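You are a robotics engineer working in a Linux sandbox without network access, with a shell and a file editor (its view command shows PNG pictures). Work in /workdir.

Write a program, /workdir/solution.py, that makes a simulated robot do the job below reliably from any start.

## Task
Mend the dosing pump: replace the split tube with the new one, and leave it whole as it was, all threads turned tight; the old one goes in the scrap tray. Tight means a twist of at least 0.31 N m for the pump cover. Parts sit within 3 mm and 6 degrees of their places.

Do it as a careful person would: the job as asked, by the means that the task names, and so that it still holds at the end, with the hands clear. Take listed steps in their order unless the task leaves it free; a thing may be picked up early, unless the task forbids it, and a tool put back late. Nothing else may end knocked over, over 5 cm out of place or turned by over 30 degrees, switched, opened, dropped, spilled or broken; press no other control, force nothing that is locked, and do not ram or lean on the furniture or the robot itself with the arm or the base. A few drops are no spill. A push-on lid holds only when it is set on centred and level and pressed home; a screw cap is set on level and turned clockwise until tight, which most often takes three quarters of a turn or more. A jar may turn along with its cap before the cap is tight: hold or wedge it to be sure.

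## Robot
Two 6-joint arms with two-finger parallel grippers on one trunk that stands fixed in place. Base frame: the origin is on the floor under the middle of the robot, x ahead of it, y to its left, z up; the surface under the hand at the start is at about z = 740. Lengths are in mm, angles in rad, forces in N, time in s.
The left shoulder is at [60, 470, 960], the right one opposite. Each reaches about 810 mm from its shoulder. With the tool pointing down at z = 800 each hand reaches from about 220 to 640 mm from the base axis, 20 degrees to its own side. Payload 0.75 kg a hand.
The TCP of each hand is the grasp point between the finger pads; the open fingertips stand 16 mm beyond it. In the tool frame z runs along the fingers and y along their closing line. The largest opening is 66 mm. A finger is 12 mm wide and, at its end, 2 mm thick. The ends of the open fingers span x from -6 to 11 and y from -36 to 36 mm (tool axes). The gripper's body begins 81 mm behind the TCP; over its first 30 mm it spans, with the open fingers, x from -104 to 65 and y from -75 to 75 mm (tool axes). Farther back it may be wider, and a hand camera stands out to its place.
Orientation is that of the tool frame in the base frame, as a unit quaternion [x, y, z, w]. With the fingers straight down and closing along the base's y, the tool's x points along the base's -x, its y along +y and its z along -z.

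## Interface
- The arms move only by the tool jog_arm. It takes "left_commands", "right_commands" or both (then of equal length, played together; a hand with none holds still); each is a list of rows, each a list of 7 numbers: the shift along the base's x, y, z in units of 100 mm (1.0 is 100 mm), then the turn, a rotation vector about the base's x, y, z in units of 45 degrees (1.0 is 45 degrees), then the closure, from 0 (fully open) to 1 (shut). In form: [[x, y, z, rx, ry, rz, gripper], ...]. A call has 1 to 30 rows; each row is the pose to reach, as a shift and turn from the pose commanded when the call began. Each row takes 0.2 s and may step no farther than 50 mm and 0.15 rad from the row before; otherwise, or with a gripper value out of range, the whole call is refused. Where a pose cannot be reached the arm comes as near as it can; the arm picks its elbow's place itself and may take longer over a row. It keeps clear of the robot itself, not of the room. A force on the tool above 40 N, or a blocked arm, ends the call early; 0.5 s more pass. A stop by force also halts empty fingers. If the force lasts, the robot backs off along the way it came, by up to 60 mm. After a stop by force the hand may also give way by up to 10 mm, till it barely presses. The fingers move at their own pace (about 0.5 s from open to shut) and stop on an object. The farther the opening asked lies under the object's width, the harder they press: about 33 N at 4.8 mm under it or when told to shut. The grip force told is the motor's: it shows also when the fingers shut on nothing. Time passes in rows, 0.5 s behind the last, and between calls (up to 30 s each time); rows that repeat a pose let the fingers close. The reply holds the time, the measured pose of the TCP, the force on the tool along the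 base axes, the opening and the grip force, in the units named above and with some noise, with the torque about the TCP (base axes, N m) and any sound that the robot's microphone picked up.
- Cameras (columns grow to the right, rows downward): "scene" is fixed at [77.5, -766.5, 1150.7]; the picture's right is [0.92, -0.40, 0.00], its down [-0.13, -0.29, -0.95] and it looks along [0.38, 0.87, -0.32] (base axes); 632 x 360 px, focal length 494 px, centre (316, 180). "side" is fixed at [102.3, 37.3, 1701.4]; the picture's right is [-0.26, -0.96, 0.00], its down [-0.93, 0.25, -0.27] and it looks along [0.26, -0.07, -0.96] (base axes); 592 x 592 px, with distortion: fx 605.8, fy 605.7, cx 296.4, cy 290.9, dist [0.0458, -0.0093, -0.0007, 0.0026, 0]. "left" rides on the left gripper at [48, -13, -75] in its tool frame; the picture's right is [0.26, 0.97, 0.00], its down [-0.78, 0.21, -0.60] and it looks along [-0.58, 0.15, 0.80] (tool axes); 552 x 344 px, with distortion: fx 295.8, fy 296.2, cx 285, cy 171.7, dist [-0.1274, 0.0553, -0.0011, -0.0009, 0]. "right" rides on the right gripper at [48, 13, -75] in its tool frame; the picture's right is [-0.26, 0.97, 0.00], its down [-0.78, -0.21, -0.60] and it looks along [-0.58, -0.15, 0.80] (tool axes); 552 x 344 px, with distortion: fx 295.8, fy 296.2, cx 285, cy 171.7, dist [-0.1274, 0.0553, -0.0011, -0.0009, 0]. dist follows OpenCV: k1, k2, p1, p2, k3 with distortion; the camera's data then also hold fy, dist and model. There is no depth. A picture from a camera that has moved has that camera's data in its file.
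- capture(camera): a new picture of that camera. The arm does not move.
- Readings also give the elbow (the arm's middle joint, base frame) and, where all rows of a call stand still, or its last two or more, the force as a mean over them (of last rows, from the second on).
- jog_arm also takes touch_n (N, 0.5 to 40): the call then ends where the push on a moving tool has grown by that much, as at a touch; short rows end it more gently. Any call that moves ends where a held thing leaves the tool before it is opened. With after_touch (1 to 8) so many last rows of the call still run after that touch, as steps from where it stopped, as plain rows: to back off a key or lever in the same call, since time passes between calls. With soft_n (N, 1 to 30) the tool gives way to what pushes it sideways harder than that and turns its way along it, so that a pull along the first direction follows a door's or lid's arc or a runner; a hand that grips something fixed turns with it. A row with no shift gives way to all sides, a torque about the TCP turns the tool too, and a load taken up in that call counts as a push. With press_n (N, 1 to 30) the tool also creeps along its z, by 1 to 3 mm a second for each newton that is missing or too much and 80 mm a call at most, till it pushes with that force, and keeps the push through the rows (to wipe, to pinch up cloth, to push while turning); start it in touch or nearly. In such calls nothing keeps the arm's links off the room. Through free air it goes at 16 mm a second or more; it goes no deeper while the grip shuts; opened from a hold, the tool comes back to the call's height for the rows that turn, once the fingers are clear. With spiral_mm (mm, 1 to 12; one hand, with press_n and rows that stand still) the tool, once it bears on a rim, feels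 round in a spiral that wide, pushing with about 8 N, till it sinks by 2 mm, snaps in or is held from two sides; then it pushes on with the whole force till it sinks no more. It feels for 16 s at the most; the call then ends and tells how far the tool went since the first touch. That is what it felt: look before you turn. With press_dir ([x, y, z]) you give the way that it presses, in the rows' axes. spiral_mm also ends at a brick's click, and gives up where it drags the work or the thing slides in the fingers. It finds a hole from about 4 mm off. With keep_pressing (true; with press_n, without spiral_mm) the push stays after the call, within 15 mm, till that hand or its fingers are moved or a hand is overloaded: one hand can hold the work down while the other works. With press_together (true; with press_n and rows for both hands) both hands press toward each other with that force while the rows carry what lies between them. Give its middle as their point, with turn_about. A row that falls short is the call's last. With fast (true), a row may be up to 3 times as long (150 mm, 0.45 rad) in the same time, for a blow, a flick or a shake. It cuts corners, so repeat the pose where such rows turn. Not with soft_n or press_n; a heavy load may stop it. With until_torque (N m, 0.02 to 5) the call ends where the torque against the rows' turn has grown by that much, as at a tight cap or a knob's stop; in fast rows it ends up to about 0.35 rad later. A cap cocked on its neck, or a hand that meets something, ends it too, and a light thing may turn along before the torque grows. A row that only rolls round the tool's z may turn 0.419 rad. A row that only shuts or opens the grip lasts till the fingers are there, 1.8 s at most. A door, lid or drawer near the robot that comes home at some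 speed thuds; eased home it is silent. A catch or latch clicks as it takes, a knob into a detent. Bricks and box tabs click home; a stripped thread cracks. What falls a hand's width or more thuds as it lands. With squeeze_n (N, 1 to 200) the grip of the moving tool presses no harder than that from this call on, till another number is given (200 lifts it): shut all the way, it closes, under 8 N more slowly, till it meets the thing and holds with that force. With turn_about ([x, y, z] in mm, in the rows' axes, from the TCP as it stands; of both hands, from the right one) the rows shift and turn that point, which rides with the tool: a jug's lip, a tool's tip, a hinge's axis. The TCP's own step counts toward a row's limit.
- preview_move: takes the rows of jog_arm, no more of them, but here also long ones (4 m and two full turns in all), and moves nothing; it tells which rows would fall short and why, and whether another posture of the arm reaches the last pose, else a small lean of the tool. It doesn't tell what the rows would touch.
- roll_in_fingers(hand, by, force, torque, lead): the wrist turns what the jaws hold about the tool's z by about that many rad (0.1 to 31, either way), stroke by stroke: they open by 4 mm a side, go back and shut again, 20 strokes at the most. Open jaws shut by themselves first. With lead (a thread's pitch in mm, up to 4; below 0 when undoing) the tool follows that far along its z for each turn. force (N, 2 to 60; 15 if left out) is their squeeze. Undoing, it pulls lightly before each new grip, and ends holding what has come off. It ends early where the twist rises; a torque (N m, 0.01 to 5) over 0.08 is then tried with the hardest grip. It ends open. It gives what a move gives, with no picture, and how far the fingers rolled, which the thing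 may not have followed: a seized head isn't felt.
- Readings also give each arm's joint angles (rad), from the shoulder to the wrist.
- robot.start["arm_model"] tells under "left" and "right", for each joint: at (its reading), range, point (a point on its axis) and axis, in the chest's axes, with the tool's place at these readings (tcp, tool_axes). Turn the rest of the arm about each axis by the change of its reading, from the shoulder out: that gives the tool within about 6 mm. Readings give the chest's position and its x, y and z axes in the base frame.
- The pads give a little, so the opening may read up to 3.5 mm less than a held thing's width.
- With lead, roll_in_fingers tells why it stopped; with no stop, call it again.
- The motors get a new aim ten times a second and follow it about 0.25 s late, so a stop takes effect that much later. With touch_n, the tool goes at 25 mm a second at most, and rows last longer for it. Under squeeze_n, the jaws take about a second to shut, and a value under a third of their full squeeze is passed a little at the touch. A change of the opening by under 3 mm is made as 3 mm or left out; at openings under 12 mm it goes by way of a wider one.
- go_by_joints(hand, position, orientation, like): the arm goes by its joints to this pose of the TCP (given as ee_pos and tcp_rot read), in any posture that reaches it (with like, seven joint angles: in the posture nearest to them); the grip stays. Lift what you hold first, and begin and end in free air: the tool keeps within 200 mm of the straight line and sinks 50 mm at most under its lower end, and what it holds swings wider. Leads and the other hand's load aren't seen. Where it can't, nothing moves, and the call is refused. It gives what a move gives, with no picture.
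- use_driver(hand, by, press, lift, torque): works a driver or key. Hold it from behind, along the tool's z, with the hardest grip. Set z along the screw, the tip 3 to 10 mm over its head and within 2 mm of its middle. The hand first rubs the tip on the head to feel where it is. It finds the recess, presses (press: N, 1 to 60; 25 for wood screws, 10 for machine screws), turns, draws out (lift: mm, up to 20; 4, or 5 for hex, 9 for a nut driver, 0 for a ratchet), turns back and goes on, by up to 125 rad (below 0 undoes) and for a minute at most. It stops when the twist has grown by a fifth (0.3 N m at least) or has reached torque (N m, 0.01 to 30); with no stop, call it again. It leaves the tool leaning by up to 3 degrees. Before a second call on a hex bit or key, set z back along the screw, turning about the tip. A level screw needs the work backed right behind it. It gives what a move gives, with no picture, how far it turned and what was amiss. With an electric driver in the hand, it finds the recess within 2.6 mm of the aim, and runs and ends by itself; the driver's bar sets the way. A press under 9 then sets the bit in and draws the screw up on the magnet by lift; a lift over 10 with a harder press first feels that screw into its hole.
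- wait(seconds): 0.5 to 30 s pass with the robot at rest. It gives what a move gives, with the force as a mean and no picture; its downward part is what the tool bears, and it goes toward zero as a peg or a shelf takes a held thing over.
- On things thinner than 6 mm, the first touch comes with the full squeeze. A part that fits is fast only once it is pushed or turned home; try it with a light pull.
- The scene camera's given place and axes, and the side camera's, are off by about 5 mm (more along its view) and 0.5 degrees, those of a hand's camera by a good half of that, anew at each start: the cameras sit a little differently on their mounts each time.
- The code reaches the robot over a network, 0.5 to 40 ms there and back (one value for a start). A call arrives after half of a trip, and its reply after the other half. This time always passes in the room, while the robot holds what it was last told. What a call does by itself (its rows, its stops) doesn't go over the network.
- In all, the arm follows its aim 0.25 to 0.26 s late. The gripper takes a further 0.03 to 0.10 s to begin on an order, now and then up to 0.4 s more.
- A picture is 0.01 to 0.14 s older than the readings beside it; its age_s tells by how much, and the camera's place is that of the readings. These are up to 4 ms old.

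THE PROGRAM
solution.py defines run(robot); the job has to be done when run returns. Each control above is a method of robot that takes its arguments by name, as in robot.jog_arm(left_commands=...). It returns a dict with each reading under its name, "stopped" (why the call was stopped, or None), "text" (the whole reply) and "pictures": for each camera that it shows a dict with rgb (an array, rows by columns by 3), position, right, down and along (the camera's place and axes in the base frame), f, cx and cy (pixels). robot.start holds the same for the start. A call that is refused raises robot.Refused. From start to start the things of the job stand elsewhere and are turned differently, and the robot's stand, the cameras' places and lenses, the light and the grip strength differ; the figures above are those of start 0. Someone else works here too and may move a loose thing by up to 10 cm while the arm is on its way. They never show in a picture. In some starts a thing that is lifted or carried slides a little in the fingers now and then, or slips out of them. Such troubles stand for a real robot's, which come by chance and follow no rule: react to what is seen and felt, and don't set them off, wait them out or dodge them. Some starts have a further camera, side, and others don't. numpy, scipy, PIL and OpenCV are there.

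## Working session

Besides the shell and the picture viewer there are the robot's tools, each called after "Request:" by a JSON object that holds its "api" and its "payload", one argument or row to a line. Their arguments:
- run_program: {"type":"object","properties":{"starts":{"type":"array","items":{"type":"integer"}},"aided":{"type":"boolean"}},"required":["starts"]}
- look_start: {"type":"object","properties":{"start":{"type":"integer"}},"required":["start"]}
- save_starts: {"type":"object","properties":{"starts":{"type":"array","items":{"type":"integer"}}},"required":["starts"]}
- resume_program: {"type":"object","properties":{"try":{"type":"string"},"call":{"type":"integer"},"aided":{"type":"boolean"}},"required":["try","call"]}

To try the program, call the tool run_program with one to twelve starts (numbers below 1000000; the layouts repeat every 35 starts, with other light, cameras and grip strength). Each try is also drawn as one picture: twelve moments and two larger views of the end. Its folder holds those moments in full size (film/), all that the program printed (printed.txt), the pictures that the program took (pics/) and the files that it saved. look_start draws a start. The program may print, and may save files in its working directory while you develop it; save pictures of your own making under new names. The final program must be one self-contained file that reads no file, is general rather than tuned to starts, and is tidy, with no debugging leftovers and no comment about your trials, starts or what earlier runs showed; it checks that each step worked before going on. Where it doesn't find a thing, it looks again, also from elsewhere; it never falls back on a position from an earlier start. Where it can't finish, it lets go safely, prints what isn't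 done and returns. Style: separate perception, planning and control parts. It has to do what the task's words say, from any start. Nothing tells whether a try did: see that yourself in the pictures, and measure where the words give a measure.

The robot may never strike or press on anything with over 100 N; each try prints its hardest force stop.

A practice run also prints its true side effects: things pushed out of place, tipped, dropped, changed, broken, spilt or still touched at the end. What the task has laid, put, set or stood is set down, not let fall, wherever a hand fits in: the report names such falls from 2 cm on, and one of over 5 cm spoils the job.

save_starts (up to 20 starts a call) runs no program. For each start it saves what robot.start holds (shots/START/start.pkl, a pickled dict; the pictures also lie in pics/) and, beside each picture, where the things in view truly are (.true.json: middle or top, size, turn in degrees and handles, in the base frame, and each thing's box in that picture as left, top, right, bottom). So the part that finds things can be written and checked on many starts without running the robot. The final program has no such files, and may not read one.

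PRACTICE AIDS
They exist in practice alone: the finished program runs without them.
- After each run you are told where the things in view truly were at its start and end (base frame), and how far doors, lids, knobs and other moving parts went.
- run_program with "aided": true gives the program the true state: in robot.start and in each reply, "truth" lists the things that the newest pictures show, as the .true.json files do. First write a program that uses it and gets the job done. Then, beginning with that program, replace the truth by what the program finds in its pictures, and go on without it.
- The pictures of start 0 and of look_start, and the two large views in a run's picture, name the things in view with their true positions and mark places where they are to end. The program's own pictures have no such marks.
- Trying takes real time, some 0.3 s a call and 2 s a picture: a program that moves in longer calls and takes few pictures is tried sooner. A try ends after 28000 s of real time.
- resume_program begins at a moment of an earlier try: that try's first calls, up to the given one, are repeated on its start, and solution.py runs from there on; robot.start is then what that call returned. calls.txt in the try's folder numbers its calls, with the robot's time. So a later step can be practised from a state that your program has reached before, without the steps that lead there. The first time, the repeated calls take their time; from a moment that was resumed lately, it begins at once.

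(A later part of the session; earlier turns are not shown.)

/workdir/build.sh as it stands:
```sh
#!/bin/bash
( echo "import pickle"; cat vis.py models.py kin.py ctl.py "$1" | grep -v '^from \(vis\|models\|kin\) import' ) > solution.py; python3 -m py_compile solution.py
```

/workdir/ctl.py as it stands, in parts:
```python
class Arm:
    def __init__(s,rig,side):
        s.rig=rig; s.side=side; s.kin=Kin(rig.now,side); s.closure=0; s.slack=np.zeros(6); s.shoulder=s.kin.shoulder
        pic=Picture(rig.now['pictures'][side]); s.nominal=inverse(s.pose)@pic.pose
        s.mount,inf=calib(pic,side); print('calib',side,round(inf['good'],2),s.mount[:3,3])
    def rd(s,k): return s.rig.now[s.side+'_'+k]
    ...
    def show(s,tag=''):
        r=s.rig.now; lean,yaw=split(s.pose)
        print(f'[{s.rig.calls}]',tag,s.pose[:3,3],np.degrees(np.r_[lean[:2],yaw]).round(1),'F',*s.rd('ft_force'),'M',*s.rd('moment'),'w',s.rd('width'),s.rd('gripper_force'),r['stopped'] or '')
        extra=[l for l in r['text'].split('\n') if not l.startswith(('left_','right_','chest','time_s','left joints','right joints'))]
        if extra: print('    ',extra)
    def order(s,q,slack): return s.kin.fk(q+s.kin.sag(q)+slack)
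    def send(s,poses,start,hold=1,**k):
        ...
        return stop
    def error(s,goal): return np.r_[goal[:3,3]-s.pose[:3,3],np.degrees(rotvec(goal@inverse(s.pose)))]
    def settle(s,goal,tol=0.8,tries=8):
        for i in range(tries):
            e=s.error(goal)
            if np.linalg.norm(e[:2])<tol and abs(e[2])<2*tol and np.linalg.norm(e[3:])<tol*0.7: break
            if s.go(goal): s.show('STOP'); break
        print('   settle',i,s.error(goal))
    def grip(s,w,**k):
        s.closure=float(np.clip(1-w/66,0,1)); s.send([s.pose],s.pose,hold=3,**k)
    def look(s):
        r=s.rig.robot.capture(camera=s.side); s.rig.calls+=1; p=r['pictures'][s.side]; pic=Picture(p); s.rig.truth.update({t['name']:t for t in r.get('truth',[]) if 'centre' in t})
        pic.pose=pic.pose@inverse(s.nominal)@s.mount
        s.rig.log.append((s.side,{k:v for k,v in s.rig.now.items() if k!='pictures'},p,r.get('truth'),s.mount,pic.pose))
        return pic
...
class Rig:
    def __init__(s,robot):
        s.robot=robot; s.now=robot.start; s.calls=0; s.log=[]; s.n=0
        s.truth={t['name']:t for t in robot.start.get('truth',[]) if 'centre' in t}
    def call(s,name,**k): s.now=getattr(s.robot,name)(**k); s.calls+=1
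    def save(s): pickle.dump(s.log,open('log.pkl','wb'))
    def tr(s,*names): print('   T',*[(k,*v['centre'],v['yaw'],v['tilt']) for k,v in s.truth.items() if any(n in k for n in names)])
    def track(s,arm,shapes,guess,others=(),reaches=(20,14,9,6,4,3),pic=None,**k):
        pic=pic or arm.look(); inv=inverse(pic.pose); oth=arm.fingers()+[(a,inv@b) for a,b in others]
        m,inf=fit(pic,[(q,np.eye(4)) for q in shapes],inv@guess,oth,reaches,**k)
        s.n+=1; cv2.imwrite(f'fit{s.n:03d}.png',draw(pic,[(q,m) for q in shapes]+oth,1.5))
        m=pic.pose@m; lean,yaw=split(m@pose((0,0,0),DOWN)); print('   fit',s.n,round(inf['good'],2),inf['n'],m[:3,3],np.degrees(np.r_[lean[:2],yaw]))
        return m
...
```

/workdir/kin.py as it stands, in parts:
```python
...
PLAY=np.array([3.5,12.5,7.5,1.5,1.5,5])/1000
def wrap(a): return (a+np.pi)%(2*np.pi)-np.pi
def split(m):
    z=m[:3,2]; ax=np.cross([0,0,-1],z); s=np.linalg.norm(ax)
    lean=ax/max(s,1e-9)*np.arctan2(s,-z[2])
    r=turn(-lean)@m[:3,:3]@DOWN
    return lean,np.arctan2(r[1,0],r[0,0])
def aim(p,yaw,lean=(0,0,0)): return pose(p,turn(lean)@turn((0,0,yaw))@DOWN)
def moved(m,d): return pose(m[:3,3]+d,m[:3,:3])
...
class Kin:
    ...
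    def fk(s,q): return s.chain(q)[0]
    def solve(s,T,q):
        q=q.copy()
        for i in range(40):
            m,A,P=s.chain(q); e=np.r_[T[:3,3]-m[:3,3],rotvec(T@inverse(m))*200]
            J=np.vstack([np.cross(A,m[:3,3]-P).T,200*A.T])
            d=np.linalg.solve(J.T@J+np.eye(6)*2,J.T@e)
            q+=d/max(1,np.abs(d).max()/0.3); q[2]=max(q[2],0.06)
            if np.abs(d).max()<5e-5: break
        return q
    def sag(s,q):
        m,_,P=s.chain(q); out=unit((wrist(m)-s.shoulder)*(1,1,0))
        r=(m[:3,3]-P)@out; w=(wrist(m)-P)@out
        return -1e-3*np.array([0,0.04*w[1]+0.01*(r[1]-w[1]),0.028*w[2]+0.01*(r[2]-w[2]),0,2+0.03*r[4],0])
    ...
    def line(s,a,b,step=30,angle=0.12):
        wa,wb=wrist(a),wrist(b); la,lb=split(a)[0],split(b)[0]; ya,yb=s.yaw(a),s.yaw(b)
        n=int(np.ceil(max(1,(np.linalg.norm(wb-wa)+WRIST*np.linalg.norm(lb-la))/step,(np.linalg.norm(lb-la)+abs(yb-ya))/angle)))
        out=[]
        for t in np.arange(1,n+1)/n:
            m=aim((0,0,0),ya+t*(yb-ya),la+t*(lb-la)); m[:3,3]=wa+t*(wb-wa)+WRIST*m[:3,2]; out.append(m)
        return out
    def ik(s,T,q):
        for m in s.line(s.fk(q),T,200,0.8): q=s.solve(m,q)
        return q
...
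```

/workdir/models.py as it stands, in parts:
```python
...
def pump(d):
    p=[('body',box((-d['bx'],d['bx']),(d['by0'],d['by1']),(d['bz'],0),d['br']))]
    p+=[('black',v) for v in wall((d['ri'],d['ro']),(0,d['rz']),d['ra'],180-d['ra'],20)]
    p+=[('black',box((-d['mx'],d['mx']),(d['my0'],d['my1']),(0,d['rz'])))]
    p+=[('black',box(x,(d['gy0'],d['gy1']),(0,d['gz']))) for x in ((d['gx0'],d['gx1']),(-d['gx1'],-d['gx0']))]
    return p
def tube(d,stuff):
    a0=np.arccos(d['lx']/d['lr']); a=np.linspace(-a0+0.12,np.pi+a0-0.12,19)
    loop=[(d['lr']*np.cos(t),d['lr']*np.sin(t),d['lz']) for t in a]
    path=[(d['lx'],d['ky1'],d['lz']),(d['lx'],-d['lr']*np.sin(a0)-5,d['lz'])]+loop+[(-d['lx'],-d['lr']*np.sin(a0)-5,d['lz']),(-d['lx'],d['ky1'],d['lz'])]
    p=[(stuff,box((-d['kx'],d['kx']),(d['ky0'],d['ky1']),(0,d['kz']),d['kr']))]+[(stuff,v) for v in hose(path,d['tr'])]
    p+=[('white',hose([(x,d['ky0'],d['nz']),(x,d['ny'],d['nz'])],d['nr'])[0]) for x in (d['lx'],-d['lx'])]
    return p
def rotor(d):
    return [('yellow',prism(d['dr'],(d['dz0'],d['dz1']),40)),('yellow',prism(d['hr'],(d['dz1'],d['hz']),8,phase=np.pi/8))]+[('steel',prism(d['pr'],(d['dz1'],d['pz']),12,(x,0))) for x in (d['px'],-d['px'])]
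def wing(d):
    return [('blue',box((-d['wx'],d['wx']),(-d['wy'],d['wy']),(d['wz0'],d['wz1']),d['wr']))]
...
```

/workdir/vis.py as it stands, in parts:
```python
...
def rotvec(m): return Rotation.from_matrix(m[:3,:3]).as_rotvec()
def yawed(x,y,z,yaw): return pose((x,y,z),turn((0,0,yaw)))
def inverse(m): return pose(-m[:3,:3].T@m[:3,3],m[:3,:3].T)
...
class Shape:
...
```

Request:
{"api": "run_program", "payload": {
  "starts": [0],
  "aided": true
}}

```text
start 0: the program ran to its end; ended at 80 s after 55 calls; force stops 0; side effects: none; picture: runs/009_start0/film.png
truly, at the start (base frame, mm): dosing pump middle [355.0, -15.0, 789.0], turned -91.0 degrees; new tube middle [329.0, 113.0, 760.0], turned -88.0 degrees; pump rotor middle [370.0, -15.0, 825.0], turned -91.0 degrees; pump cover middle [370.0, -15.0, 849.0], turned -91.0 degrees; split tube middle [342.0, -14.0, 822.0], turned -91.0 degrees; scrap tray top [397.0, -193.0, 749.0], turned -88.0 degrees; service tray middle [402.0, -45.0, 748.0], turned -88.0 degrees; scrap tray middle [397.0, -193.0, 760.0], turned -88.0 degrees
truly, at the end (base frame, mm): dosing pump middle [355.0, -15.0, 789.0], turned -91.0 degrees; new tube middle [329.0, 113.0, 760.0], turned -88.0 degrees; pump rotor middle [370.0, -15.0, 825.0], turned -91.0 degrees; pump cover middle [370.0, -15.0, 849.0], turned -91.0 degrees; split tube middle [342.0, -14.0, 822.0], turned -91.0 degrees; scrap tray top [397.0, -193.0, 749.0], turned -88.0 degrees; scrap tray middle [397.0, -193.0, 760.0], turned -88.0 degrees; service tray middle [402.0, -45.0, 748.0], turned -88.0 degrees; pump leaflet middle [710.0, -104.0, 873.0], turned -96.0 degrees; red coupling middle [447.0, -481.0, 748.0], turned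 0.0 degrees; blue coupling middle [361.0, -491.0, 748.0], turned 0.0 degrees; detergent pack middle [565.0, -504.0, 822.0], turned -90.0 degrees
1.23 -0.2   0.24 -0.08  0.16] [502.5 -99.7 890.2] [-0.2  0.1 89.8] F 17.5 15.0 0.0 M -0.03 0.13 0.13 w 66.0 0.0 
[12] r 570 span 585 q2 0.72 err [ 0.05  0.29 -1.3  -0.   -0.16 -0.16] [ 496.6 -103.9  891.3] [-0.   0.2 90.2] F 16.3 13.0 -0.1 M -0.13 0.05 -0.12 w 66.0 0.0 
   settle 1 [ 0.26 -0.29 -1.   -0.24  0.08 -0.08]
[14] down [ 0.36  0.61 -3.1  -0.16  0.49  0.32] [ 473.3 -123.5  873.1] [ 0.2 -0.5 89.7] F 1.1 0.4 2.9 M -0.06 0.04 0.02 w 66.0 0.1 
   settle 2 [ 0.16  0.11  1.    0.16 -0.   -0.  ]
[17] roll [-1.5  -1.3  -2.2  -0.49  0.12 85.18] [ 475.  -121.7  871.2] [ 0.2 -0.2  4.8] F 5.1 5.4 -1.9 M 0.04 0.01 0.1 w 66.0 0.1 
[18] roll [-3.3  -1.2  -1.7  -0.32  0.81  0.32] [ 476.8 -121.8  870.7] [ 0.2 -0.8 89.7] F 13.0 10.5 -2.2 M -0.02 0.12 -0.13 w 66.0 0.1 
   settle 2 [-0.35  0.39  0.9   0.32 -0.16 -0.16]
[21] down [ 1.15  0.09  6.4  -0.08 -0.24 -0.  ] [ 495.5 -103.7  863.6] [ 0.1  0.2 90. ] F 7.5 5.2 0.7 M -0.11 0.06 0.1 w 66.0 0.1 
   settle 5 [-0.15  0.39  0.1   0.16 -0.   -0.  ]
[27] roll [-1.2  -1.5  -3.3  -0.67  0.12 85.76] [ 498.  -102.5  873.2] [ 0.4 -0.3  4.2] F 11.1 10.1 -0.9 M -0.02 0.09 0.13 w 66.0 0.0 
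[28] roll [-2.4  -0.3  -2.7  -0.57  1.05  0.65] [ 499.2 -103.7  872.6] [ 0.4 -1.1 89.4] F 13.4 10.6 -1.5 M 0.03 -0.02 -0.1 w 66.0 0.1 
   settle 2 [-0.59  0.32  0.1   0.24 -0.08 -0.  ]
[31] down [ 0.61 -0.48  5.7   0.08 -0.41 -0.16] [503.7 -96.7 864.3] [-0.1  0.4 90.2] F 15.7 12.2 -1.1 M -0.04 0.1 -0.08 w 66.0 0.0 
   settle 5 [ 0.41 -0.38 -0.3  -0.   -0.16  0.16]
[37] roll [-0.8  -0.1   2.9   0.48  0.13 85.71] [504.7 -96.7 867.4] [-0.2  0.2  4.1] F 6.1 5.2 2.5 M -0.04 0.09 0.09 w 66.0 0.1 
[38] roll [ 0.1   1.4   3.2   0.57 -0.41  0.49] [503.8 -98.2 867.1] [-0.6  0.6 89.4] F -4.2 -3.3 0.4 M -0.04 0.14 -0.11 w 66.0 0.0 
   settle 4 [ 0.3   0.37  0.5   0.16 -0.   -0.  ]
[43] down [ 1.4   1.37 -0.9   0.08  0.08 -0.  ] [507.5 -94.7 870.9] [-0.1 -0.1 90. ] F 17.6 14.3 0.5 M -0.03 0.13 -0.07 w 66.0 0.2 
   settle 7 [ 1.2  -0.53 -2.3  -0.08 -0.24 -0.  ]
[52] roll [-1.5  -0.2   0.7   0.34  0.05 85.64] [509.2 -92.6 871.6] [-0.   0.1  4.4] F -0.6 -1.1 0.9 M -0.02 -0.05 0.09 w 66.0 0.1 
[53] roll [-0.1   0.4   3.    0.24 -0.24  0.4 ] [507.8 -93.2 869.3] [-0.2  0.5 89.6] F -11.3 -9.6 -0.7 M 0.01 -0.12 -0.11 w 66.0 0.1 
right hand would fall short: row 2 (row 2: the arm is stretched; short by 133.0 mm and 0.0 rad; no clear posture reaches the last pose from here)
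[54] gbj [ 398.1 -198.7  936.8] [-1.   1.4  0.6] F 9.1 6.6 0.1 M -0.01 0.13 0.1 w 66.0 0.0
```

```bash
cd /workdir; head -14 runs/009_start0/printed.txt
```

```text
calib right 0.97 [ 46.44  10.5  -74.16]
[1] r 500 span 517 q2 1.30 err [ 0.82 -0.31  2.2   0.4   0.08 -0.08] [ 442.2 -148.3  887.8] [-0.4 -0.1 90.1] F -9.4 -5.6 -1.1 M -0.04 0.12 -0.12 w 66.0 0.0 
[2] r 540 span 555 q2 1.02 err [-0.34 -0.39  0.8   0.    0.16 -0.16] [ 474.  -122.5  889.2] [ 0.  -0.2 90.2] F -11.7 -9.6 -0.9 M 0.04 -0.15 -0.13 w 66.0 0.0 
[3] r 560 span 575 q2 0.84 err [-0.42 -0.44  0.4  -0.08  0.24 -0.  ] [ 489.4 -109.6  889.6] [ 0.1 -0.2 90. ] F -11.7 -9.6 -1.8 M 0.05 -0.14 0.1 w 66.0 0.0 
[4] r 570 span 585 q2 0.72 err [ 0.05  0.29 -0.2  -0.   -0.49  0.16] [ 496.6 -103.9  890.2] [ 0.   0.5 89.8] F -8.1 -6.2 -0.5 M -0.1 0.02 0.02 w 66.0 0.0 
[5] r 578 span 592 q2 0.61 err [-1.63  0.23  0.   -0.24  0.08  0.32] [504.4 -98.7 890. ] [ 0.2 -0.1 89.7] F -13.7 -13.5 -2.0 M 0.12 -0.05 0.04 w 66.0 0.0 
[6] r 584 span 598 q2 0.52 err [-1.43  0.29 -0.9  -0.24  0.41  0.16] [508.8 -94.9 890.9] [ 0.2 -0.4 89.8] F -14.3 -13.0 -0.2 M 0.12 -0.02 -0.07 w 66.0 0.0 
[7] r 588 span 602 q2 0.38 err [-0.07 -0.84  0.5   0.24 -0.08 -0.16] [510.5 -91.2 889.5] [-0.2  0.1 90.2] F -10.1 -8.5 -1.0 M 0.07 -0.01 -0.1 w 66.0 0.0 
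[8] r 591 span 605 q2 0.30 err [ 0.53 -0.41  4.8   0.16 -0.16 -0.16] [512.2 -89.7 885.2] [-0.2  0.2 90.2] F -7.7 -7.0 -0.4 M 0.12 -0.05 0.12 w 66.0 0.1 
[9] r 588 span 602 q2 0.38 err [ 0.13 -1.04  8.9   0.24 -0.73 -0.08] [510.3 -91.  881.1] [-0.2  0.7 90.1] F 13.3 12.9 -1.5 M -0.05 0.13 0.08 w 66.0 0.0 
[10] r 584 span 598 q2 0.53 err [-0.13  0.59 -0.3   0.    0.16 -0.  ] [507.5 -95.2 890.3] [ 0.  -0.2 90. ] F 17.0 14.2 0.4 M -0.04 0.12 0.11 w 66.0 0.0 
[11] r 578 span 592 q2 0.62 err [ 0.27  1.23 -0.2   0.24 -0.08  0.16] [502.5 -99.7 890.2] [-0.2  0.1 89.8] F 17.5 15.0 0.0 M -0.03 0.13 0.13 w 66.0 0.0 
[12] r 570 span 585 q2 0.72 err [ 0.05  0.29 -1.3  -0.   -0.16 -0.16] [ 496.6 -103.9  891.3] [-0.   0.2 90.2] F 16.3 13.0 -0.1 M -0.13 0.05 -0.12 w 66.0 0.0 
   settle 1 [ 0.26 -0.29 -1.   -0.24  0.08 -0.08]
```

```bash
cd /workdir; python3 - <<'E'
import re
s=open('ctl.py').read()
a=s.index("    def order("); b=s.index("    def error(")
new='''    def reference(s,goal):
        s.cmd=s.kin.fk((q:=s.joints(goal))+s.kin.sag(q)); q0=s.q
        s.rig.call('go_by_joints',hand=s.side,position=s.cmd[:3,3].tolist(),orientation=Rotation.from_matrix(s.cmd[:3,:3]).as_quat().tolist())
        s.slack=np.clip(s.strain(),-PLAY,PLAY)
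    def ordered(s): return s.kin.solve(s.cmd,s.q)
    def strain(s): return s.ordered()-s.q-s.kin.sag(s.q)
    def send(s,poses,hold=1,**k):
        for i in range(0,len(poses),26):
            part=poses[i:i+26]; before=s.strain()
            rows=[[*((m[:3,3]-s.cmd[:3,3])/100),*(rotvec(m@inverse(s.cmd))/(np.pi/4)),s.closure] for m in part]
            rows+=rows[-1:]*(hold if i+26>=len(poses) else 0)
            s.rig.call('jog_arm',**{s.side+'_commands':[[float(v) for v in r] for r in rows]},**k)
            if s.rig.now['stopped']:
                s.cmd=s.kin.fk(s.q+s.kin.sag(s.q)); s.slack=np.zeros(6)
                return s.rig.now['stopped']
            s.cmd=part[-1]; s.slack=np.clip(s.slack+s.strain()-before,-PLAY,PLAY)
            s.rig.moves.append((s.side,s.cmd,s.q,s.pose,s.rd('ft_force'),s.rd('moment')))
    def joints(s,goal):
        q=s.q; return s.kin.ik(goal@inverse(s.pose)@s.kin.fk(q),q)
    def go(s,goal,step=30,angle=0.12,**k):
        q=s.q; qg=s.joints(goal); e=qg-q
        taut=s.ordered()+np.where(np.abs(e)>0.0009,np.sign(e)*PLAY-s.slack,0)
        end=taut+e+s.kin.sag(qg)-s.kin.sag(q); a=s.kin.fk(taut)
        return s.send([a]+s.kin.line(a,s.kin.fk(end),step,angle),**k)
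    def shift(s,d,n=1,**k): return s.send([moved(s.cmd,np.array(d)*(i+1)/n) for i in range(n)],**k)
    def roll(s,a,rise=0,step=0.14,**k):
        """turn counter-clockwise as seen from above"""
        n=int(np.ceil(abs(a)/step))
        return s.send([s.cmd@yawed(0,0,-rise*t,-a*t) for t in np.arange(1,n+1)/n],**k)
'''
s=s[:a]+new+s[b:]
s=s.replace("s.shoulder=s.kin.shoulder\n","s.shoulder=s.kin.shoulder; s.cmd=s.kin.fk(s.q+s.kin.sag(s.q))\n")
s=s.replace("s.send([s.pose],s.pose,hold=3,**k)","s.send([s.cmd],hold=3,**k)")
s=s.replace("s.log=[]; s.n=0","s.log=[]; s.n=0; s.moves=[]").replace("pickle.dump(s.log,open('log.pkl','wb'))","pickle.dump(s.log,open('log.pkl','wb')); pickle.dump(s.moves,open('moves.pkl','wb'))")
s=s.replace("'w',s.rd('width')","'e',*np.round(s.strain()*1000).astype(int),'w',s.rd('width')")
open('ctl.py','w').write(s)
k=open('kin.py').read().replace("max(q[2],0.06)","max(q[2],0.24)"); open('kin.py','w').write(k)
E
cat > exp/e3.py <<'E'
def go(rig):
    A=Arm(rig,'right'); h=np.radians(40)
    def at(r,z=890): return aim((60+r*np.cos(h),-470+r*np.sin(h),z),np.pi/2)
    A.reference(at(450,950)); A.show('ref')
    for r in (400,480,540,570,580,586):
        A.go(at(r)); A.show(f'out {A.error(at(r))[:3]}')
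        A.settle(at(r)); A.go(at(r,870)); A.show(f'down {A.error(at(r,870))[:3]}')
        A.settle(at(r,870)); g=A.pose
        A.roll(-1.5); A.show(f'roll {A.error(g)[:3]}'); A.roll(1.5,step=0.4); A.show(f'roll {A.error(g)[:3]}')
E
./build.sh exp/e3.py
```

```text
(no output)
```

Request:
{"api": "run_program", "payload": {
  "starts": [0],
  "aided": true
}}

```text
start 0: the program ran to its end; ended at 84 s after 60 calls; force stops 0; side effects: none; picture: runs/010_start0/film.png
truly, at the start (base frame, mm): dosing pump middle [355.0, -15.0, 789.0], turned -91.0 degrees; new tube middle [329.0, 113.0, 760.0], turned -88.0 degrees; pump rotor middle [370.0, -15.0, 825.0], turned -91.0 degrees; pump cover middle [370.0, -15.0, 849.0], turned -91.0 degrees; split tube middle [342.0, -14.0, 822.0], turned -91.0 degrees; scrap tray top [397.0, -193.0, 749.0], turned -88.0 degrees; service tray middle [402.0, -45.0, 748.0], turned -88.0 degrees; scrap tray middle [397.0, -193.0, 760.0], turned -88.0 degrees
truly, at the end (base frame, mm): dosing pump middle [355.0, -15.0, 789.0], turned -91.0 degrees; new tube middle [329.0, 113.0, 760.0], turned -88.0 degrees; pump rotor middle [370.0, -15.0, 825.0], turned -91.0 degrees; pump cover middle [370.0, -15.0, 849.0], turned -91.0 degrees; split tube middle [342.0, -14.0, 822.0], turned -91.0 degrees; scrap tray top [397.0, -193.0, 749.0], turned -88.0 degrees; service tray middle [402.0, -45.0, 748.0], turned -88.0 degrees; scrap tray middle [397.0, -193.0, 760.0], turned -88.0 degrees; pump leaflet middle [710.0, -104.0, 873.0], turned -96.0 degrees; detergent pack middle [565.0, -504.0, 822.0], turned -90.0 degrees; blue coupling middle [361.0, -491.0, 748.0], turned 0.0 degrees
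6.0 0.1 
[16] out [-0.14  1.71  1.6 ] [ 473.8 -124.6  888.4] [-0.2  0.  89.7] F -10.7 -9.1 0.0 M 0.05 -0.1 -0.1 e -1 14 -14 0 6 -8 w 66.0 0.1 
   settle 4 [-0.04 -0.29 -0.6  -0.08  0.08 -0.16]
[21] down [ 0.46 -0.59 -2.4 ] [ 473.2 -122.3  872.4] [ 0.3 -0.3 90.3] F 1.8 0.1 2.8 M -0.04 0.14 0.06 e 2 17 -4 1 8 8 w 66.0 0.0 
   settle 7 [-0.94 -0.39 -2.2  -0.32  0.32 -0.  ]
[30] roll [-1.2 -1.2  0.2] [ 475.8 -121.3  872. ] [ 0.5 -0.6  4.7] F -5.8 -5.5 0.2 M 0.11 -0.07 0.11 e -1 9 -2 3 0 5 w 66.0 0.1 
[31] roll [-0.9 -1.4  0.2] [ 475.5 -121.1  872. ] [ 0.6 -0.4 90. ] F -5.4 -4.9 -0.3 M 0.03 -0.07 -0.11 e -1 9 -2 0 -1 -6 w 66.0 0.0 
[32] out [ 0.35  0.39 -0.1 ] [ 496.3 -104.   890.1] [ 0.3 -0.  89.8] F -13.7 -11.7 -2.1 M 0.11 -0.07 0.09 e 2 18 -17 -3 9 4 w 66.0 0.1 
   settle 0 [ 0.35  0.39 -0.1  -0.32  0.    0.16]
[33] down [-0.85  0.79  0.4 ] [ 497.5 -104.4  869.6] [-0.2  0.  89.9] F -0.8 -0.4 2.4 M 0.01 0.13 0.06 e 3 15 3 -2 3 3 w 66.0 0.1 
   settle 5 [ 0.55 -0.31  0.9   0.    0.   -0.  ]
[39] roll [0.5 0.2 0.4] [ 495.6 -103.5  868.7] [ 0.1 -0.1  4.2] F 7.6 5.7 -2.1 M 0.04 -0.06 0.15 e 3 -11 -7 1 9 5 w 66.0 0.1 
[40] roll [1.7 1.3 0.1] [ 494.4 -104.6  869. ] [-0.1  0.2 89.6] F 1.4 1.1 -2.8 M -0.13 0.07 -0.1 e 3 -11 -5 -1 0 -5 w 66.0 0.0 
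[41] out [ 0.11 -0.28 -2.1 ] [504.2 -96.9 892.1] [ 0.1 -0.1 90.2] F -14.6 -12.9 -2.7 M 0.05 -0.18 -0.12 e 3 12 -6 0 2 -3 w 66.0 0.2 
   settle 3 [-0.09 -0.58  0.4  -0.24  0.08 -0.08]
[45] down [1.81 0.52 3.1 ] [502.5 -97.7 866.9] [-0.3  0.5 90. ] F -5.7 -4.6 -0.2 M 0.11 -0.06 0.11 e 1 9 -4 -4 5 2 w 66.0 0.1 
   settle 1 [ 0.01  0.02 -1.4   0.08 -0.08  0.16]
[47] roll [-0.9 -0.3 -1.4] [505.2 -96.9 872.8] [ 0.2 -0.4  4.4] F -0.3 -0.8 -3.3 M 0.04 -0.13 0.12 e -4 -11 -9 0 6 7 w 66.0 0.0 
[48] roll [-2.  -0.9 -5.1] [506.3 -96.3 876.5] [ 0.5 -0.8 89.6] F -4.1 -2.9 -2.4 M 0.09 -0.07 -0.14 e -4 -9 3 0 1 -6 w 66.0 0.0 
[49] out [-0.9  -0.03 -4.9 ] [509.8 -93.3 894.9] [ 0.3 -0.5 89.8] F -13.2 -11.3 -2.3 M 0.05 -0.08 -0.09 e -3 18 -19 2 10 -6 w 66.0 0.0 
   settle 7 [ 0.6   0.27 -1.5   0.24 -0.24 -0.32]
[57] down [ 0.1  -1.73 -0.8 ] [508.8 -91.6 870.8] [ 0.3  0.  90.2] F 17.7 14.9 -1.4 M -0.11 0.05 0.08 e 3 -19 12 -2 -7 8 w 66.0 0.0 
   settle 1 [ 0.   -0.63  0.7  -0.41  0.24  0.16]
[59] roll [ 0.8  1.3 -2.1] [508.1 -94.  871.4] [-0.1 -0.1  4.1] F -3.6 -3.6 -1.8 M 0.04 -0.07 0.09 e 2 -8 -6 2 0 9 w 66.0 0.0 
[60] roll [ 0.4  1.6 -2.6] [508.5 -94.3 871.9] [-0.1 -0.2 89. ] F -5.7 -5.1 -3.3 M 0.07 -0.11 -0.12 e 3 -6 -6 2 -2 -8 w 66.0 0.0
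```

```bash
cd /workdir; head -22 runs/010_start0/printed.txt
```

```text
calib right 0.97 [ 46.44  10.5  -74.16]
[1] ref [ 404.6 -178.1  957.5] [ 0.6 -0.6 89.5] F -0.2 2.1 2.1 M -0.03 0.12 -0.12 e -5 12 7 1 -1 -12 w 66.0 0.0 
[2] out [-0.18  0.62 -0.2 ] [ 366.6 -213.5  890.2] [ 0.1 -0.1 90.4] F 6.3 5.7 -1.5 M -0.03 0.08 -0.16 e -2 -10 5 -1 0 -3 w 66.0 0.0 
   settle 0 [-0.18  0.62 -0.2  -0.08  0.08 -0.4 ]
[3] down [0.02 1.42 2.  ] [ 366.4 -214.3  868. ] [-0.3  0.2 90.5] F 1.4 0.1 4.0 M -0.12 0.01 0.03 e 3 9 6 0 -2 7 w 66.0 0.2 
   settle 3 [-0.48 -0.28 -1.4  -0.32  0.32 -0.  ]
[7] roll [ 1.1 -1.7 -0.7] [ 365.8 -210.9  872.1] [ 0.4 -0.2  3.8] F 0.7 0.8 -4.3 M 0.0 0.02 0.1 e 2 -10 -7 -1 2 3 w 66.0 0.0 
[8] roll [ 0.2 -2.1 -1.4] [ 366.7 -210.5  872.8] [ 0.4 -0.4 89. ] F 2.8 2.2 -3.0 M -0.03 0.12 -0.08 e 2 -10 -3 1 3 -10 w 66.0 0.0 
[9] out [ 0.9  -0.06  1.1 ] [ 426.8 -161.4  888.9] [-0.2 -0.  90.3] F -8.7 -6.2 -0.3 M 0.02 -0.08 -0.08 e -2 12 -12 2 7 -9 w 66.0 0.0 
   settle 2 [-0.5  -0.36  0.   -0.   -0.16 -0.16]
[12] down [ 0.1   0.94 -0.6 ] [ 427.6 -162.4  870.6] [-0.2  0.  90. ] F 0.8 -0.1 2.6 M -0.04 0.14 0.1 e -4 14 6 2 -2 6 w 66.0 0.0 
   settle 1 [-0.1   0.24  0.6  -0.16  0.    0.08]
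[14] roll [-1.8 -2.2  0.4] [ 429.6 -159.5  869. ] [ 0.4 -0.4  3.9] F -1.1 0.1 1.3 M -0.11 0.07 0.13 e -4 8 -3 1 7 5 w 66.0 0.0 
[15] roll [-0.8 -2.   0.3] [ 428.6 -159.7  869.1] [ 0.3 -0.  89.4] F -3.8 -2.5 -0.3 M 0.03 -0.03 -0.12 e -2 8 -3 -2 2 -3 w 66.0 0.1 
[16] out [-0.14  1.71  1.6 ] [ 473.8 -124.6  888.4] [-0.2  0.  89.7] F -10.7 -9.1 0.0 M 0.05 -0.1 -0.1 e -1 14 -14 0 6 -8 w 66.0 0.1 
   settle 4 [-0.04 -0.29 -0.6  -0.08  0.08 -0.16]
[21] down [ 0.46 -0.59 -2.4 ] [ 473.2 -122.3  872.4] [ 0.3 -0.3 90.3] F 1.8 0.1 2.8 M -0.04 0.14 0.06 e 2 17 -4 1 8 8 w 66.0 0.0 
   settle 7 [-0.94 -0.39 -2.2  -0.32  0.32 -0.  ]
[30] roll [-1.2 -1.2  0.2] [ 475.8 -121.3  872. ] [ 0.5 -0.6  4.7] F -5.8 -5.5 0.2 M 0.11 -0.07 0.11 e -1 9 -2 3 0 5 w 66.0 0.1 
[31] roll [-0.9 -1.4  0.2] [ 475.5 -121.1  872. ] [ 0.6 -0.4 90. ] F -5.4 -4.9 -0.3 M 0.03 -0.07 -0.11 e -1 9 -2 0 -1 -6 w 66.0 0.0 
[32] out [ 0.35  0.39 -0.1 ] [ 496.3 -104.   890.1] [ 0.3 -0.  89.8] F -13.7 -11.7 -2.1 M 0.11 -0.07 0.09 e 2 18 -17 -3 9 4 w 66.0 0.1 
   settle 0 [ 0.35  0.39 -0.1  -0.32  0.    0.16]
```

```bash
cd /workdir; cat > exp/e4.py <<'E'
def go(rig):
    A=Arm(rig,'right'); B=Arm(rig,'left'); d=D
    t=rig.truth['pump rotor']; W=yawed(*t['centre'][:2],805,np.radians(t['yaw']))
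    P,T,R,G=[Shape(pump(d)),Shape(tube(d,'brown')),Shape(rotor(d)),Shape(wing(d))]; S=[P,T,R,G]
    B.go(aim((300,330,1050),0))
    A.go(W@aim((-30,0,130),0)); W=rig.track(A,S,W,reaches=(30,20,14,9,6,4,3))
    A.settle(W@aim((-10,0,100),0),1.5); W=rig.track(A,S,W)
    A.grip(40)
    A.go(W@aim((0,0,80),0)); A.settle(W@aim((0,0,66),0)); W=rig.track(A,S,W)
    A.grip(0); A.show('gripped')
    a=A.q[5]+2.95
    A.roll(a,rise=a*4/6.28); A.show('stroke'); A.look(); rig.tr('cover','dosing')
    A.grip(40); A.go(moved(A.pose,(0,0,28)))
    A.roll(-np.pi,step=0.4)
    C=W@yawed(0,0,3.5,a); W=rig.track(A,[P,T,R],W,[(G,C)]); C=rig.track(A,[G],W@yawed(0,0,3.5,a),[(P,W),(T,W),(R,W)]); print(inverse(W)@C)
    yaw=split(inverse(W)@A.pose)[1]; print('yaw',yaw,wrap(a-np.pi))
    A.go(W@aim((0,0,84),a-np.pi)); A.settle(W@aim((0,0,70),a-np.pi)); A.grip(0); A.show('gripped')
    for i in range(6):
        A.roll(0.5,rise=0.32); A.show('turn'); A.look(); rig.tr('cover','dosing')
    for i in range(4):
        A.go(moved(A.pose,(0,0,3))); A.show('lift'); A.look(); rig.tr('cover','dosing')
    if rig.truth['dosing pump']['centre'][2]>790: return
    A.go(moved(A.pose,(0,0,60))); A.show('up'); A.look(); rig.tr('cover','dosing')
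    lean,yaw=split(A.pose); A.go(aim((340,-340,950),np.pi/2,lean)); A.look()
    A.go(aim((340,-340,805),np.pi/2,lean)); A.look(); rig.tr('cover')
    A.shift((0,0,-40),n=10,touch_n=5); A.show('down'); A.look(); rig.tr('cover')
    A.grip(66); A.go(moved(A.pose,(0,0,40))); A.look(); rig.tr('cover'); A.go(moved(A.pose,(0,0,100))); A.look()
    for x,y,z,yaw in ((40,0,110,np.pi),(0,-40,90,np.pi/2),(-40,0,90,0),(0,-20,70,0)):
        A.go(W@aim((x,y,z),yaw)); W=rig.track(A,[P,T,R],W)
    A.grip(40); A.settle(W@aim((0,0,60),0)); W=rig.track(A,[P,T,R],W)
    A.settle(W@aim((-3,0,39),0)); A.grip(0); A.show('gripped'); A.look(); rig.tr('rotor','dosing')
    for i in range(6):
        A.go(moved(A.pose,(0,0,3))); A.show('lift'); A.look(); rig.tr('rotor','dosing','split')
    if rig.truth['dosing pump']['centre'][2]>790: return
    A.go(moved(A.pose,(0,0,60))); A.show('up'); A.look(); rig.tr('rotor','dosing','split')
    for p in ((300,60,900),(370,120,900)):
        B.go(aim(p,np.pi/2,(-0.5,0,0))); B.look()
    B.go(aim((300,330,1050),0))
    lean,yaw=split(A.pose); A.go(aim((450,-330,920),np.pi/2,lean)); A.look()
    A.go(aim((450,-330,795),np.pi/2,lean)); A.look(); rig.tr('rotor')
    A.shift((0,0,-40),n=10,touch_n=5); A.show('down'); A.look(); rig.tr('rotor')
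    A.grip(66); A.go(moved(A.pose,(0,0,40))); A.look(); rig.tr('rotor'); A.go(moved(A.pose,(0,0,100))); A.look(); rig.tr('rotor')
    for x,y,z,yaw in ((40,0,100,np.pi),(0,-40,80,np.pi/2),(-40,0,80,0),(-20,-70,80,0)):
        A.go(W@aim((x,y,z),yaw)); W=rig.track(A,[P,T],W)
    A.grip(36); A.settle(W@aim((0,-71,60),0)); W=rig.track(A,[P,T],W)
    A.settle(W@aim((-3,-71,33),0)); A.grip(0); A.show('gripped'); A.look(); rig.tr('split','dosing')
    for i in range(6):
        A.go(moved(A.pose,(0,0,3))); A.show('lift'); A.look(); rig.tr('dosing','split')
    if rig.truth['dosing pump']['centre'][2]>790: return
    A.go(moved(A.pose,(0,0,60))); A.show('up'); A.look(); rig.tr('dosing','split')
    t=rig.truth['scrap tray']; X=yawed(*t['centre'][:2],749,np.radians(t['yaw']))
    A.go(X@aim((0,-43,150),0)); A.look(); A.go(X@aim((0,-43,70),0)); A.look()
    A.shift((0,0,-60),n=10,touch_n=5); A.show('down'); A.look(); rig.tr('split')
    A.grip(40); A.go(moved(A.pose,(0,0,120))); A.grip(66); A.look(); rig.tr('split')
    for x,y,z,yaw in ((40,0,100,np.pi),(0,-40,80,np.pi/2),(0,-70,60,np.pi/2),(-40,0,80,0),(-20,-70,60,0),(-20,0,50,0)):
        A.go(W@aim((x,y,z),yaw)); W=rig.track(A,[P],W)
E
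./build.sh exp/e4.py
```

```text
(no output)
```

Request:
{"api": "run_program", "payload": {
  "starts": [0],
  "aided": true
}}

```text
start 0: the program ran to its end; ended at 207 s after 178 calls; force stops 0; side effects: none; picture: runs/011_start0/film.png
truly, at the start (base frame, mm): dosing pump middle [355.0, -15.0, 789.0], turned -91.0 degrees; new tube middle [329.0, 113.0, 760.0], turned -88.0 degrees; pump rotor middle [370.0, -15.0, 825.0], turned -91.0 degrees; pump cover middle [370.0, -15.0, 849.0], turned -91.0 degrees; split tube middle [342.0, -14.0, 822.0], turned -91.0 degrees; scrap tray top [397.0, -193.0, 749.0], turned -88.0 degrees; service tray middle [402.0, -45.0, 748.0], turned -88.0 degrees; scrap tray middle [397.0, -193.0, 760.0], turned -88.0 degrees
truly, at the end (base frame, mm): dosing pump middle [355.0, -14.0, 789.0], turned -91.0 degrees; new tube middle [329.0, 113.0, 760.0], turned -88.0 degrees; pump rotor middle [449.0, -328.0, 758.0], turned 92.0 degrees; pump cover middle [340.0, -339.0, 763.0], turned -89.0 degrees; split tube middle [400.0, -200.0, 764.0], turned -86.0 degrees; scrap tray top [397.0, -193.0, 749.0], turned -88.0 degrees; service tray middle [402.0, -45.0, 748.0], turned -88.0 degrees; scrap tray middle [397.0, -193.0, 760.0], turned -88.0 degrees; pump leaflet middle [710.0, -104.0, 873.0], turned -96.0 degrees
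, 789.0, -91.0, 0) ('split tube', 338.0, -14.0, 823.0, -92.0, 0)
[142] lift [291.1  -0.8 835.9] [ -3.5  -1.6 -95.5] F 0.0 1.5 -6.1 M 0.13 -0.05 0.11 e -5 -17 -12 2 6 1 w 14.0 33.3 
   T ('dosing pump', 355.0, -14.0, 789.0, -91.0, 0) ('split tube', 338.0, -14.0, 825.0, -92.0, 0)
[144] lift [291.2  -0.8 840.1] [ -3.4  -1.7 -95.5] F 2.0 4.6 -5.3 M 0.07 -0.02 0.09 e -5 -13 -15 2 10 1 w 14.0 33.2 
   T ('dosing pump', 355.0, -14.0, 789.0, -91.0, 0) ('split tube', 338.0, -14.0, 830.0, -92.0, 1)
[146] lift [291.   -0.7 843.9] [ -3.4  -1.7 -95.5] F -0.3 1.5 -5.5 M 0.1 -0.12 0.1 e -5 -17 -12 0 8 0 w 14.0 32.9 
   T ('dosing pump', 355.0, -14.0, 789.0, -91.0, 0) ('split tube', 338.0, -14.0, 833.0, -92.0, 1)
[148] lift [291.   -0.4 847.6] [ -3.4  -1.7 -95.7] F -0.1 0.3 -6.6 M 0.09 -0.1 0.07 e -5 -16 -13 0 7 0 w 14.0 33.0 
   T ('dosing pump', 355.0, -14.0, 789.0, -91.0, 0) ('split tube', 338.0, -14.0, 837.0, -92.0, 1)
[150] lift [291.   -0.6 852.8] [ -3.2  -1.7 -95.7] F 0.7 3.1 -4.7 M 0.1 -0.08 0.05 e -5 -14 -13 0 7 0 w 14.0 33.1 
   T ('dosing pump', 355.0, -14.0, 789.0, -91.0, 0) ('split tube', 338.0, -14.0, 843.0, -92.0, 1)
[152] lift [291.3  -0.1 858.1] [ -3.3  -1.7 -95.8] F 0.6 2.3 -5.1 M 0.1 -0.1 0.04 e -5 -16 -10 0 3 -1 w 14.0 33.0 
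   T ('dosing pump', 355.0, -14.0, 789.0, -91.0, 0) ('split tube', 338.0, -14.0, 848.0, -93.0, 1)
[154] up [292.    0.6 920.2] [ -2.7  -2.  -96. ] F -0.2 -0.1 -4.4 M 0.13 -0.1 -0.1 e -3 -10 -18 3 13 -10 w 14.0 32.8 
   T ('dosing pump', 355.0, -14.0, 789.0, -91.0, 0) ('split tube', 339.0, -13.0, 910.0, -93.0, 1)
[160] down [ 354.7 -193.   774.4] [  0.7  -0.5 -87.6] F 0.0 1.0 -0.1 M 0.02 -0.12 0.0 e 0 0 0 0 0 0 w 13.8 33.4 stopped in row 10 (right hand): the force on the tool changed by as much as was asked; the commanded pose now lies on the row's line, as far along as the tool got
     ["stopped in row 10 (right hand): the force on the tool changed by as much as was asked; the commanded pose now lies on the row's line, as far along as the tool got"]
   T ('split tube', 400.0, -200.0, 765.0, -86.0, 2)
   T ('split tube', 400.0, -200.0, 764.0, -86.0, 0)
   fit 16 0.56 490 [369.82  -9.27 810.22] [  1.79  -0.65 -92.94]
   fit 17 0.55 449 [366.89  -8.71 808.75] [  1.4   -0.81 -92.72]
   fit 18 0.55 581 [366.4   -9.92 808.48] [  1.88  -1.   -92.64]
   fit 19 0.55 542 [366.92  -6.45 809.51] [ -0.12  -0.2  -92.29]
   fit 20 0.65 390 [366.05  -8.82 809.69] [ -0.9   -1.46 -91.86]
   fit 21 0.4 541 [367.14  -6.56 808.55] [  0.9  -0.5 -91.6]
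```

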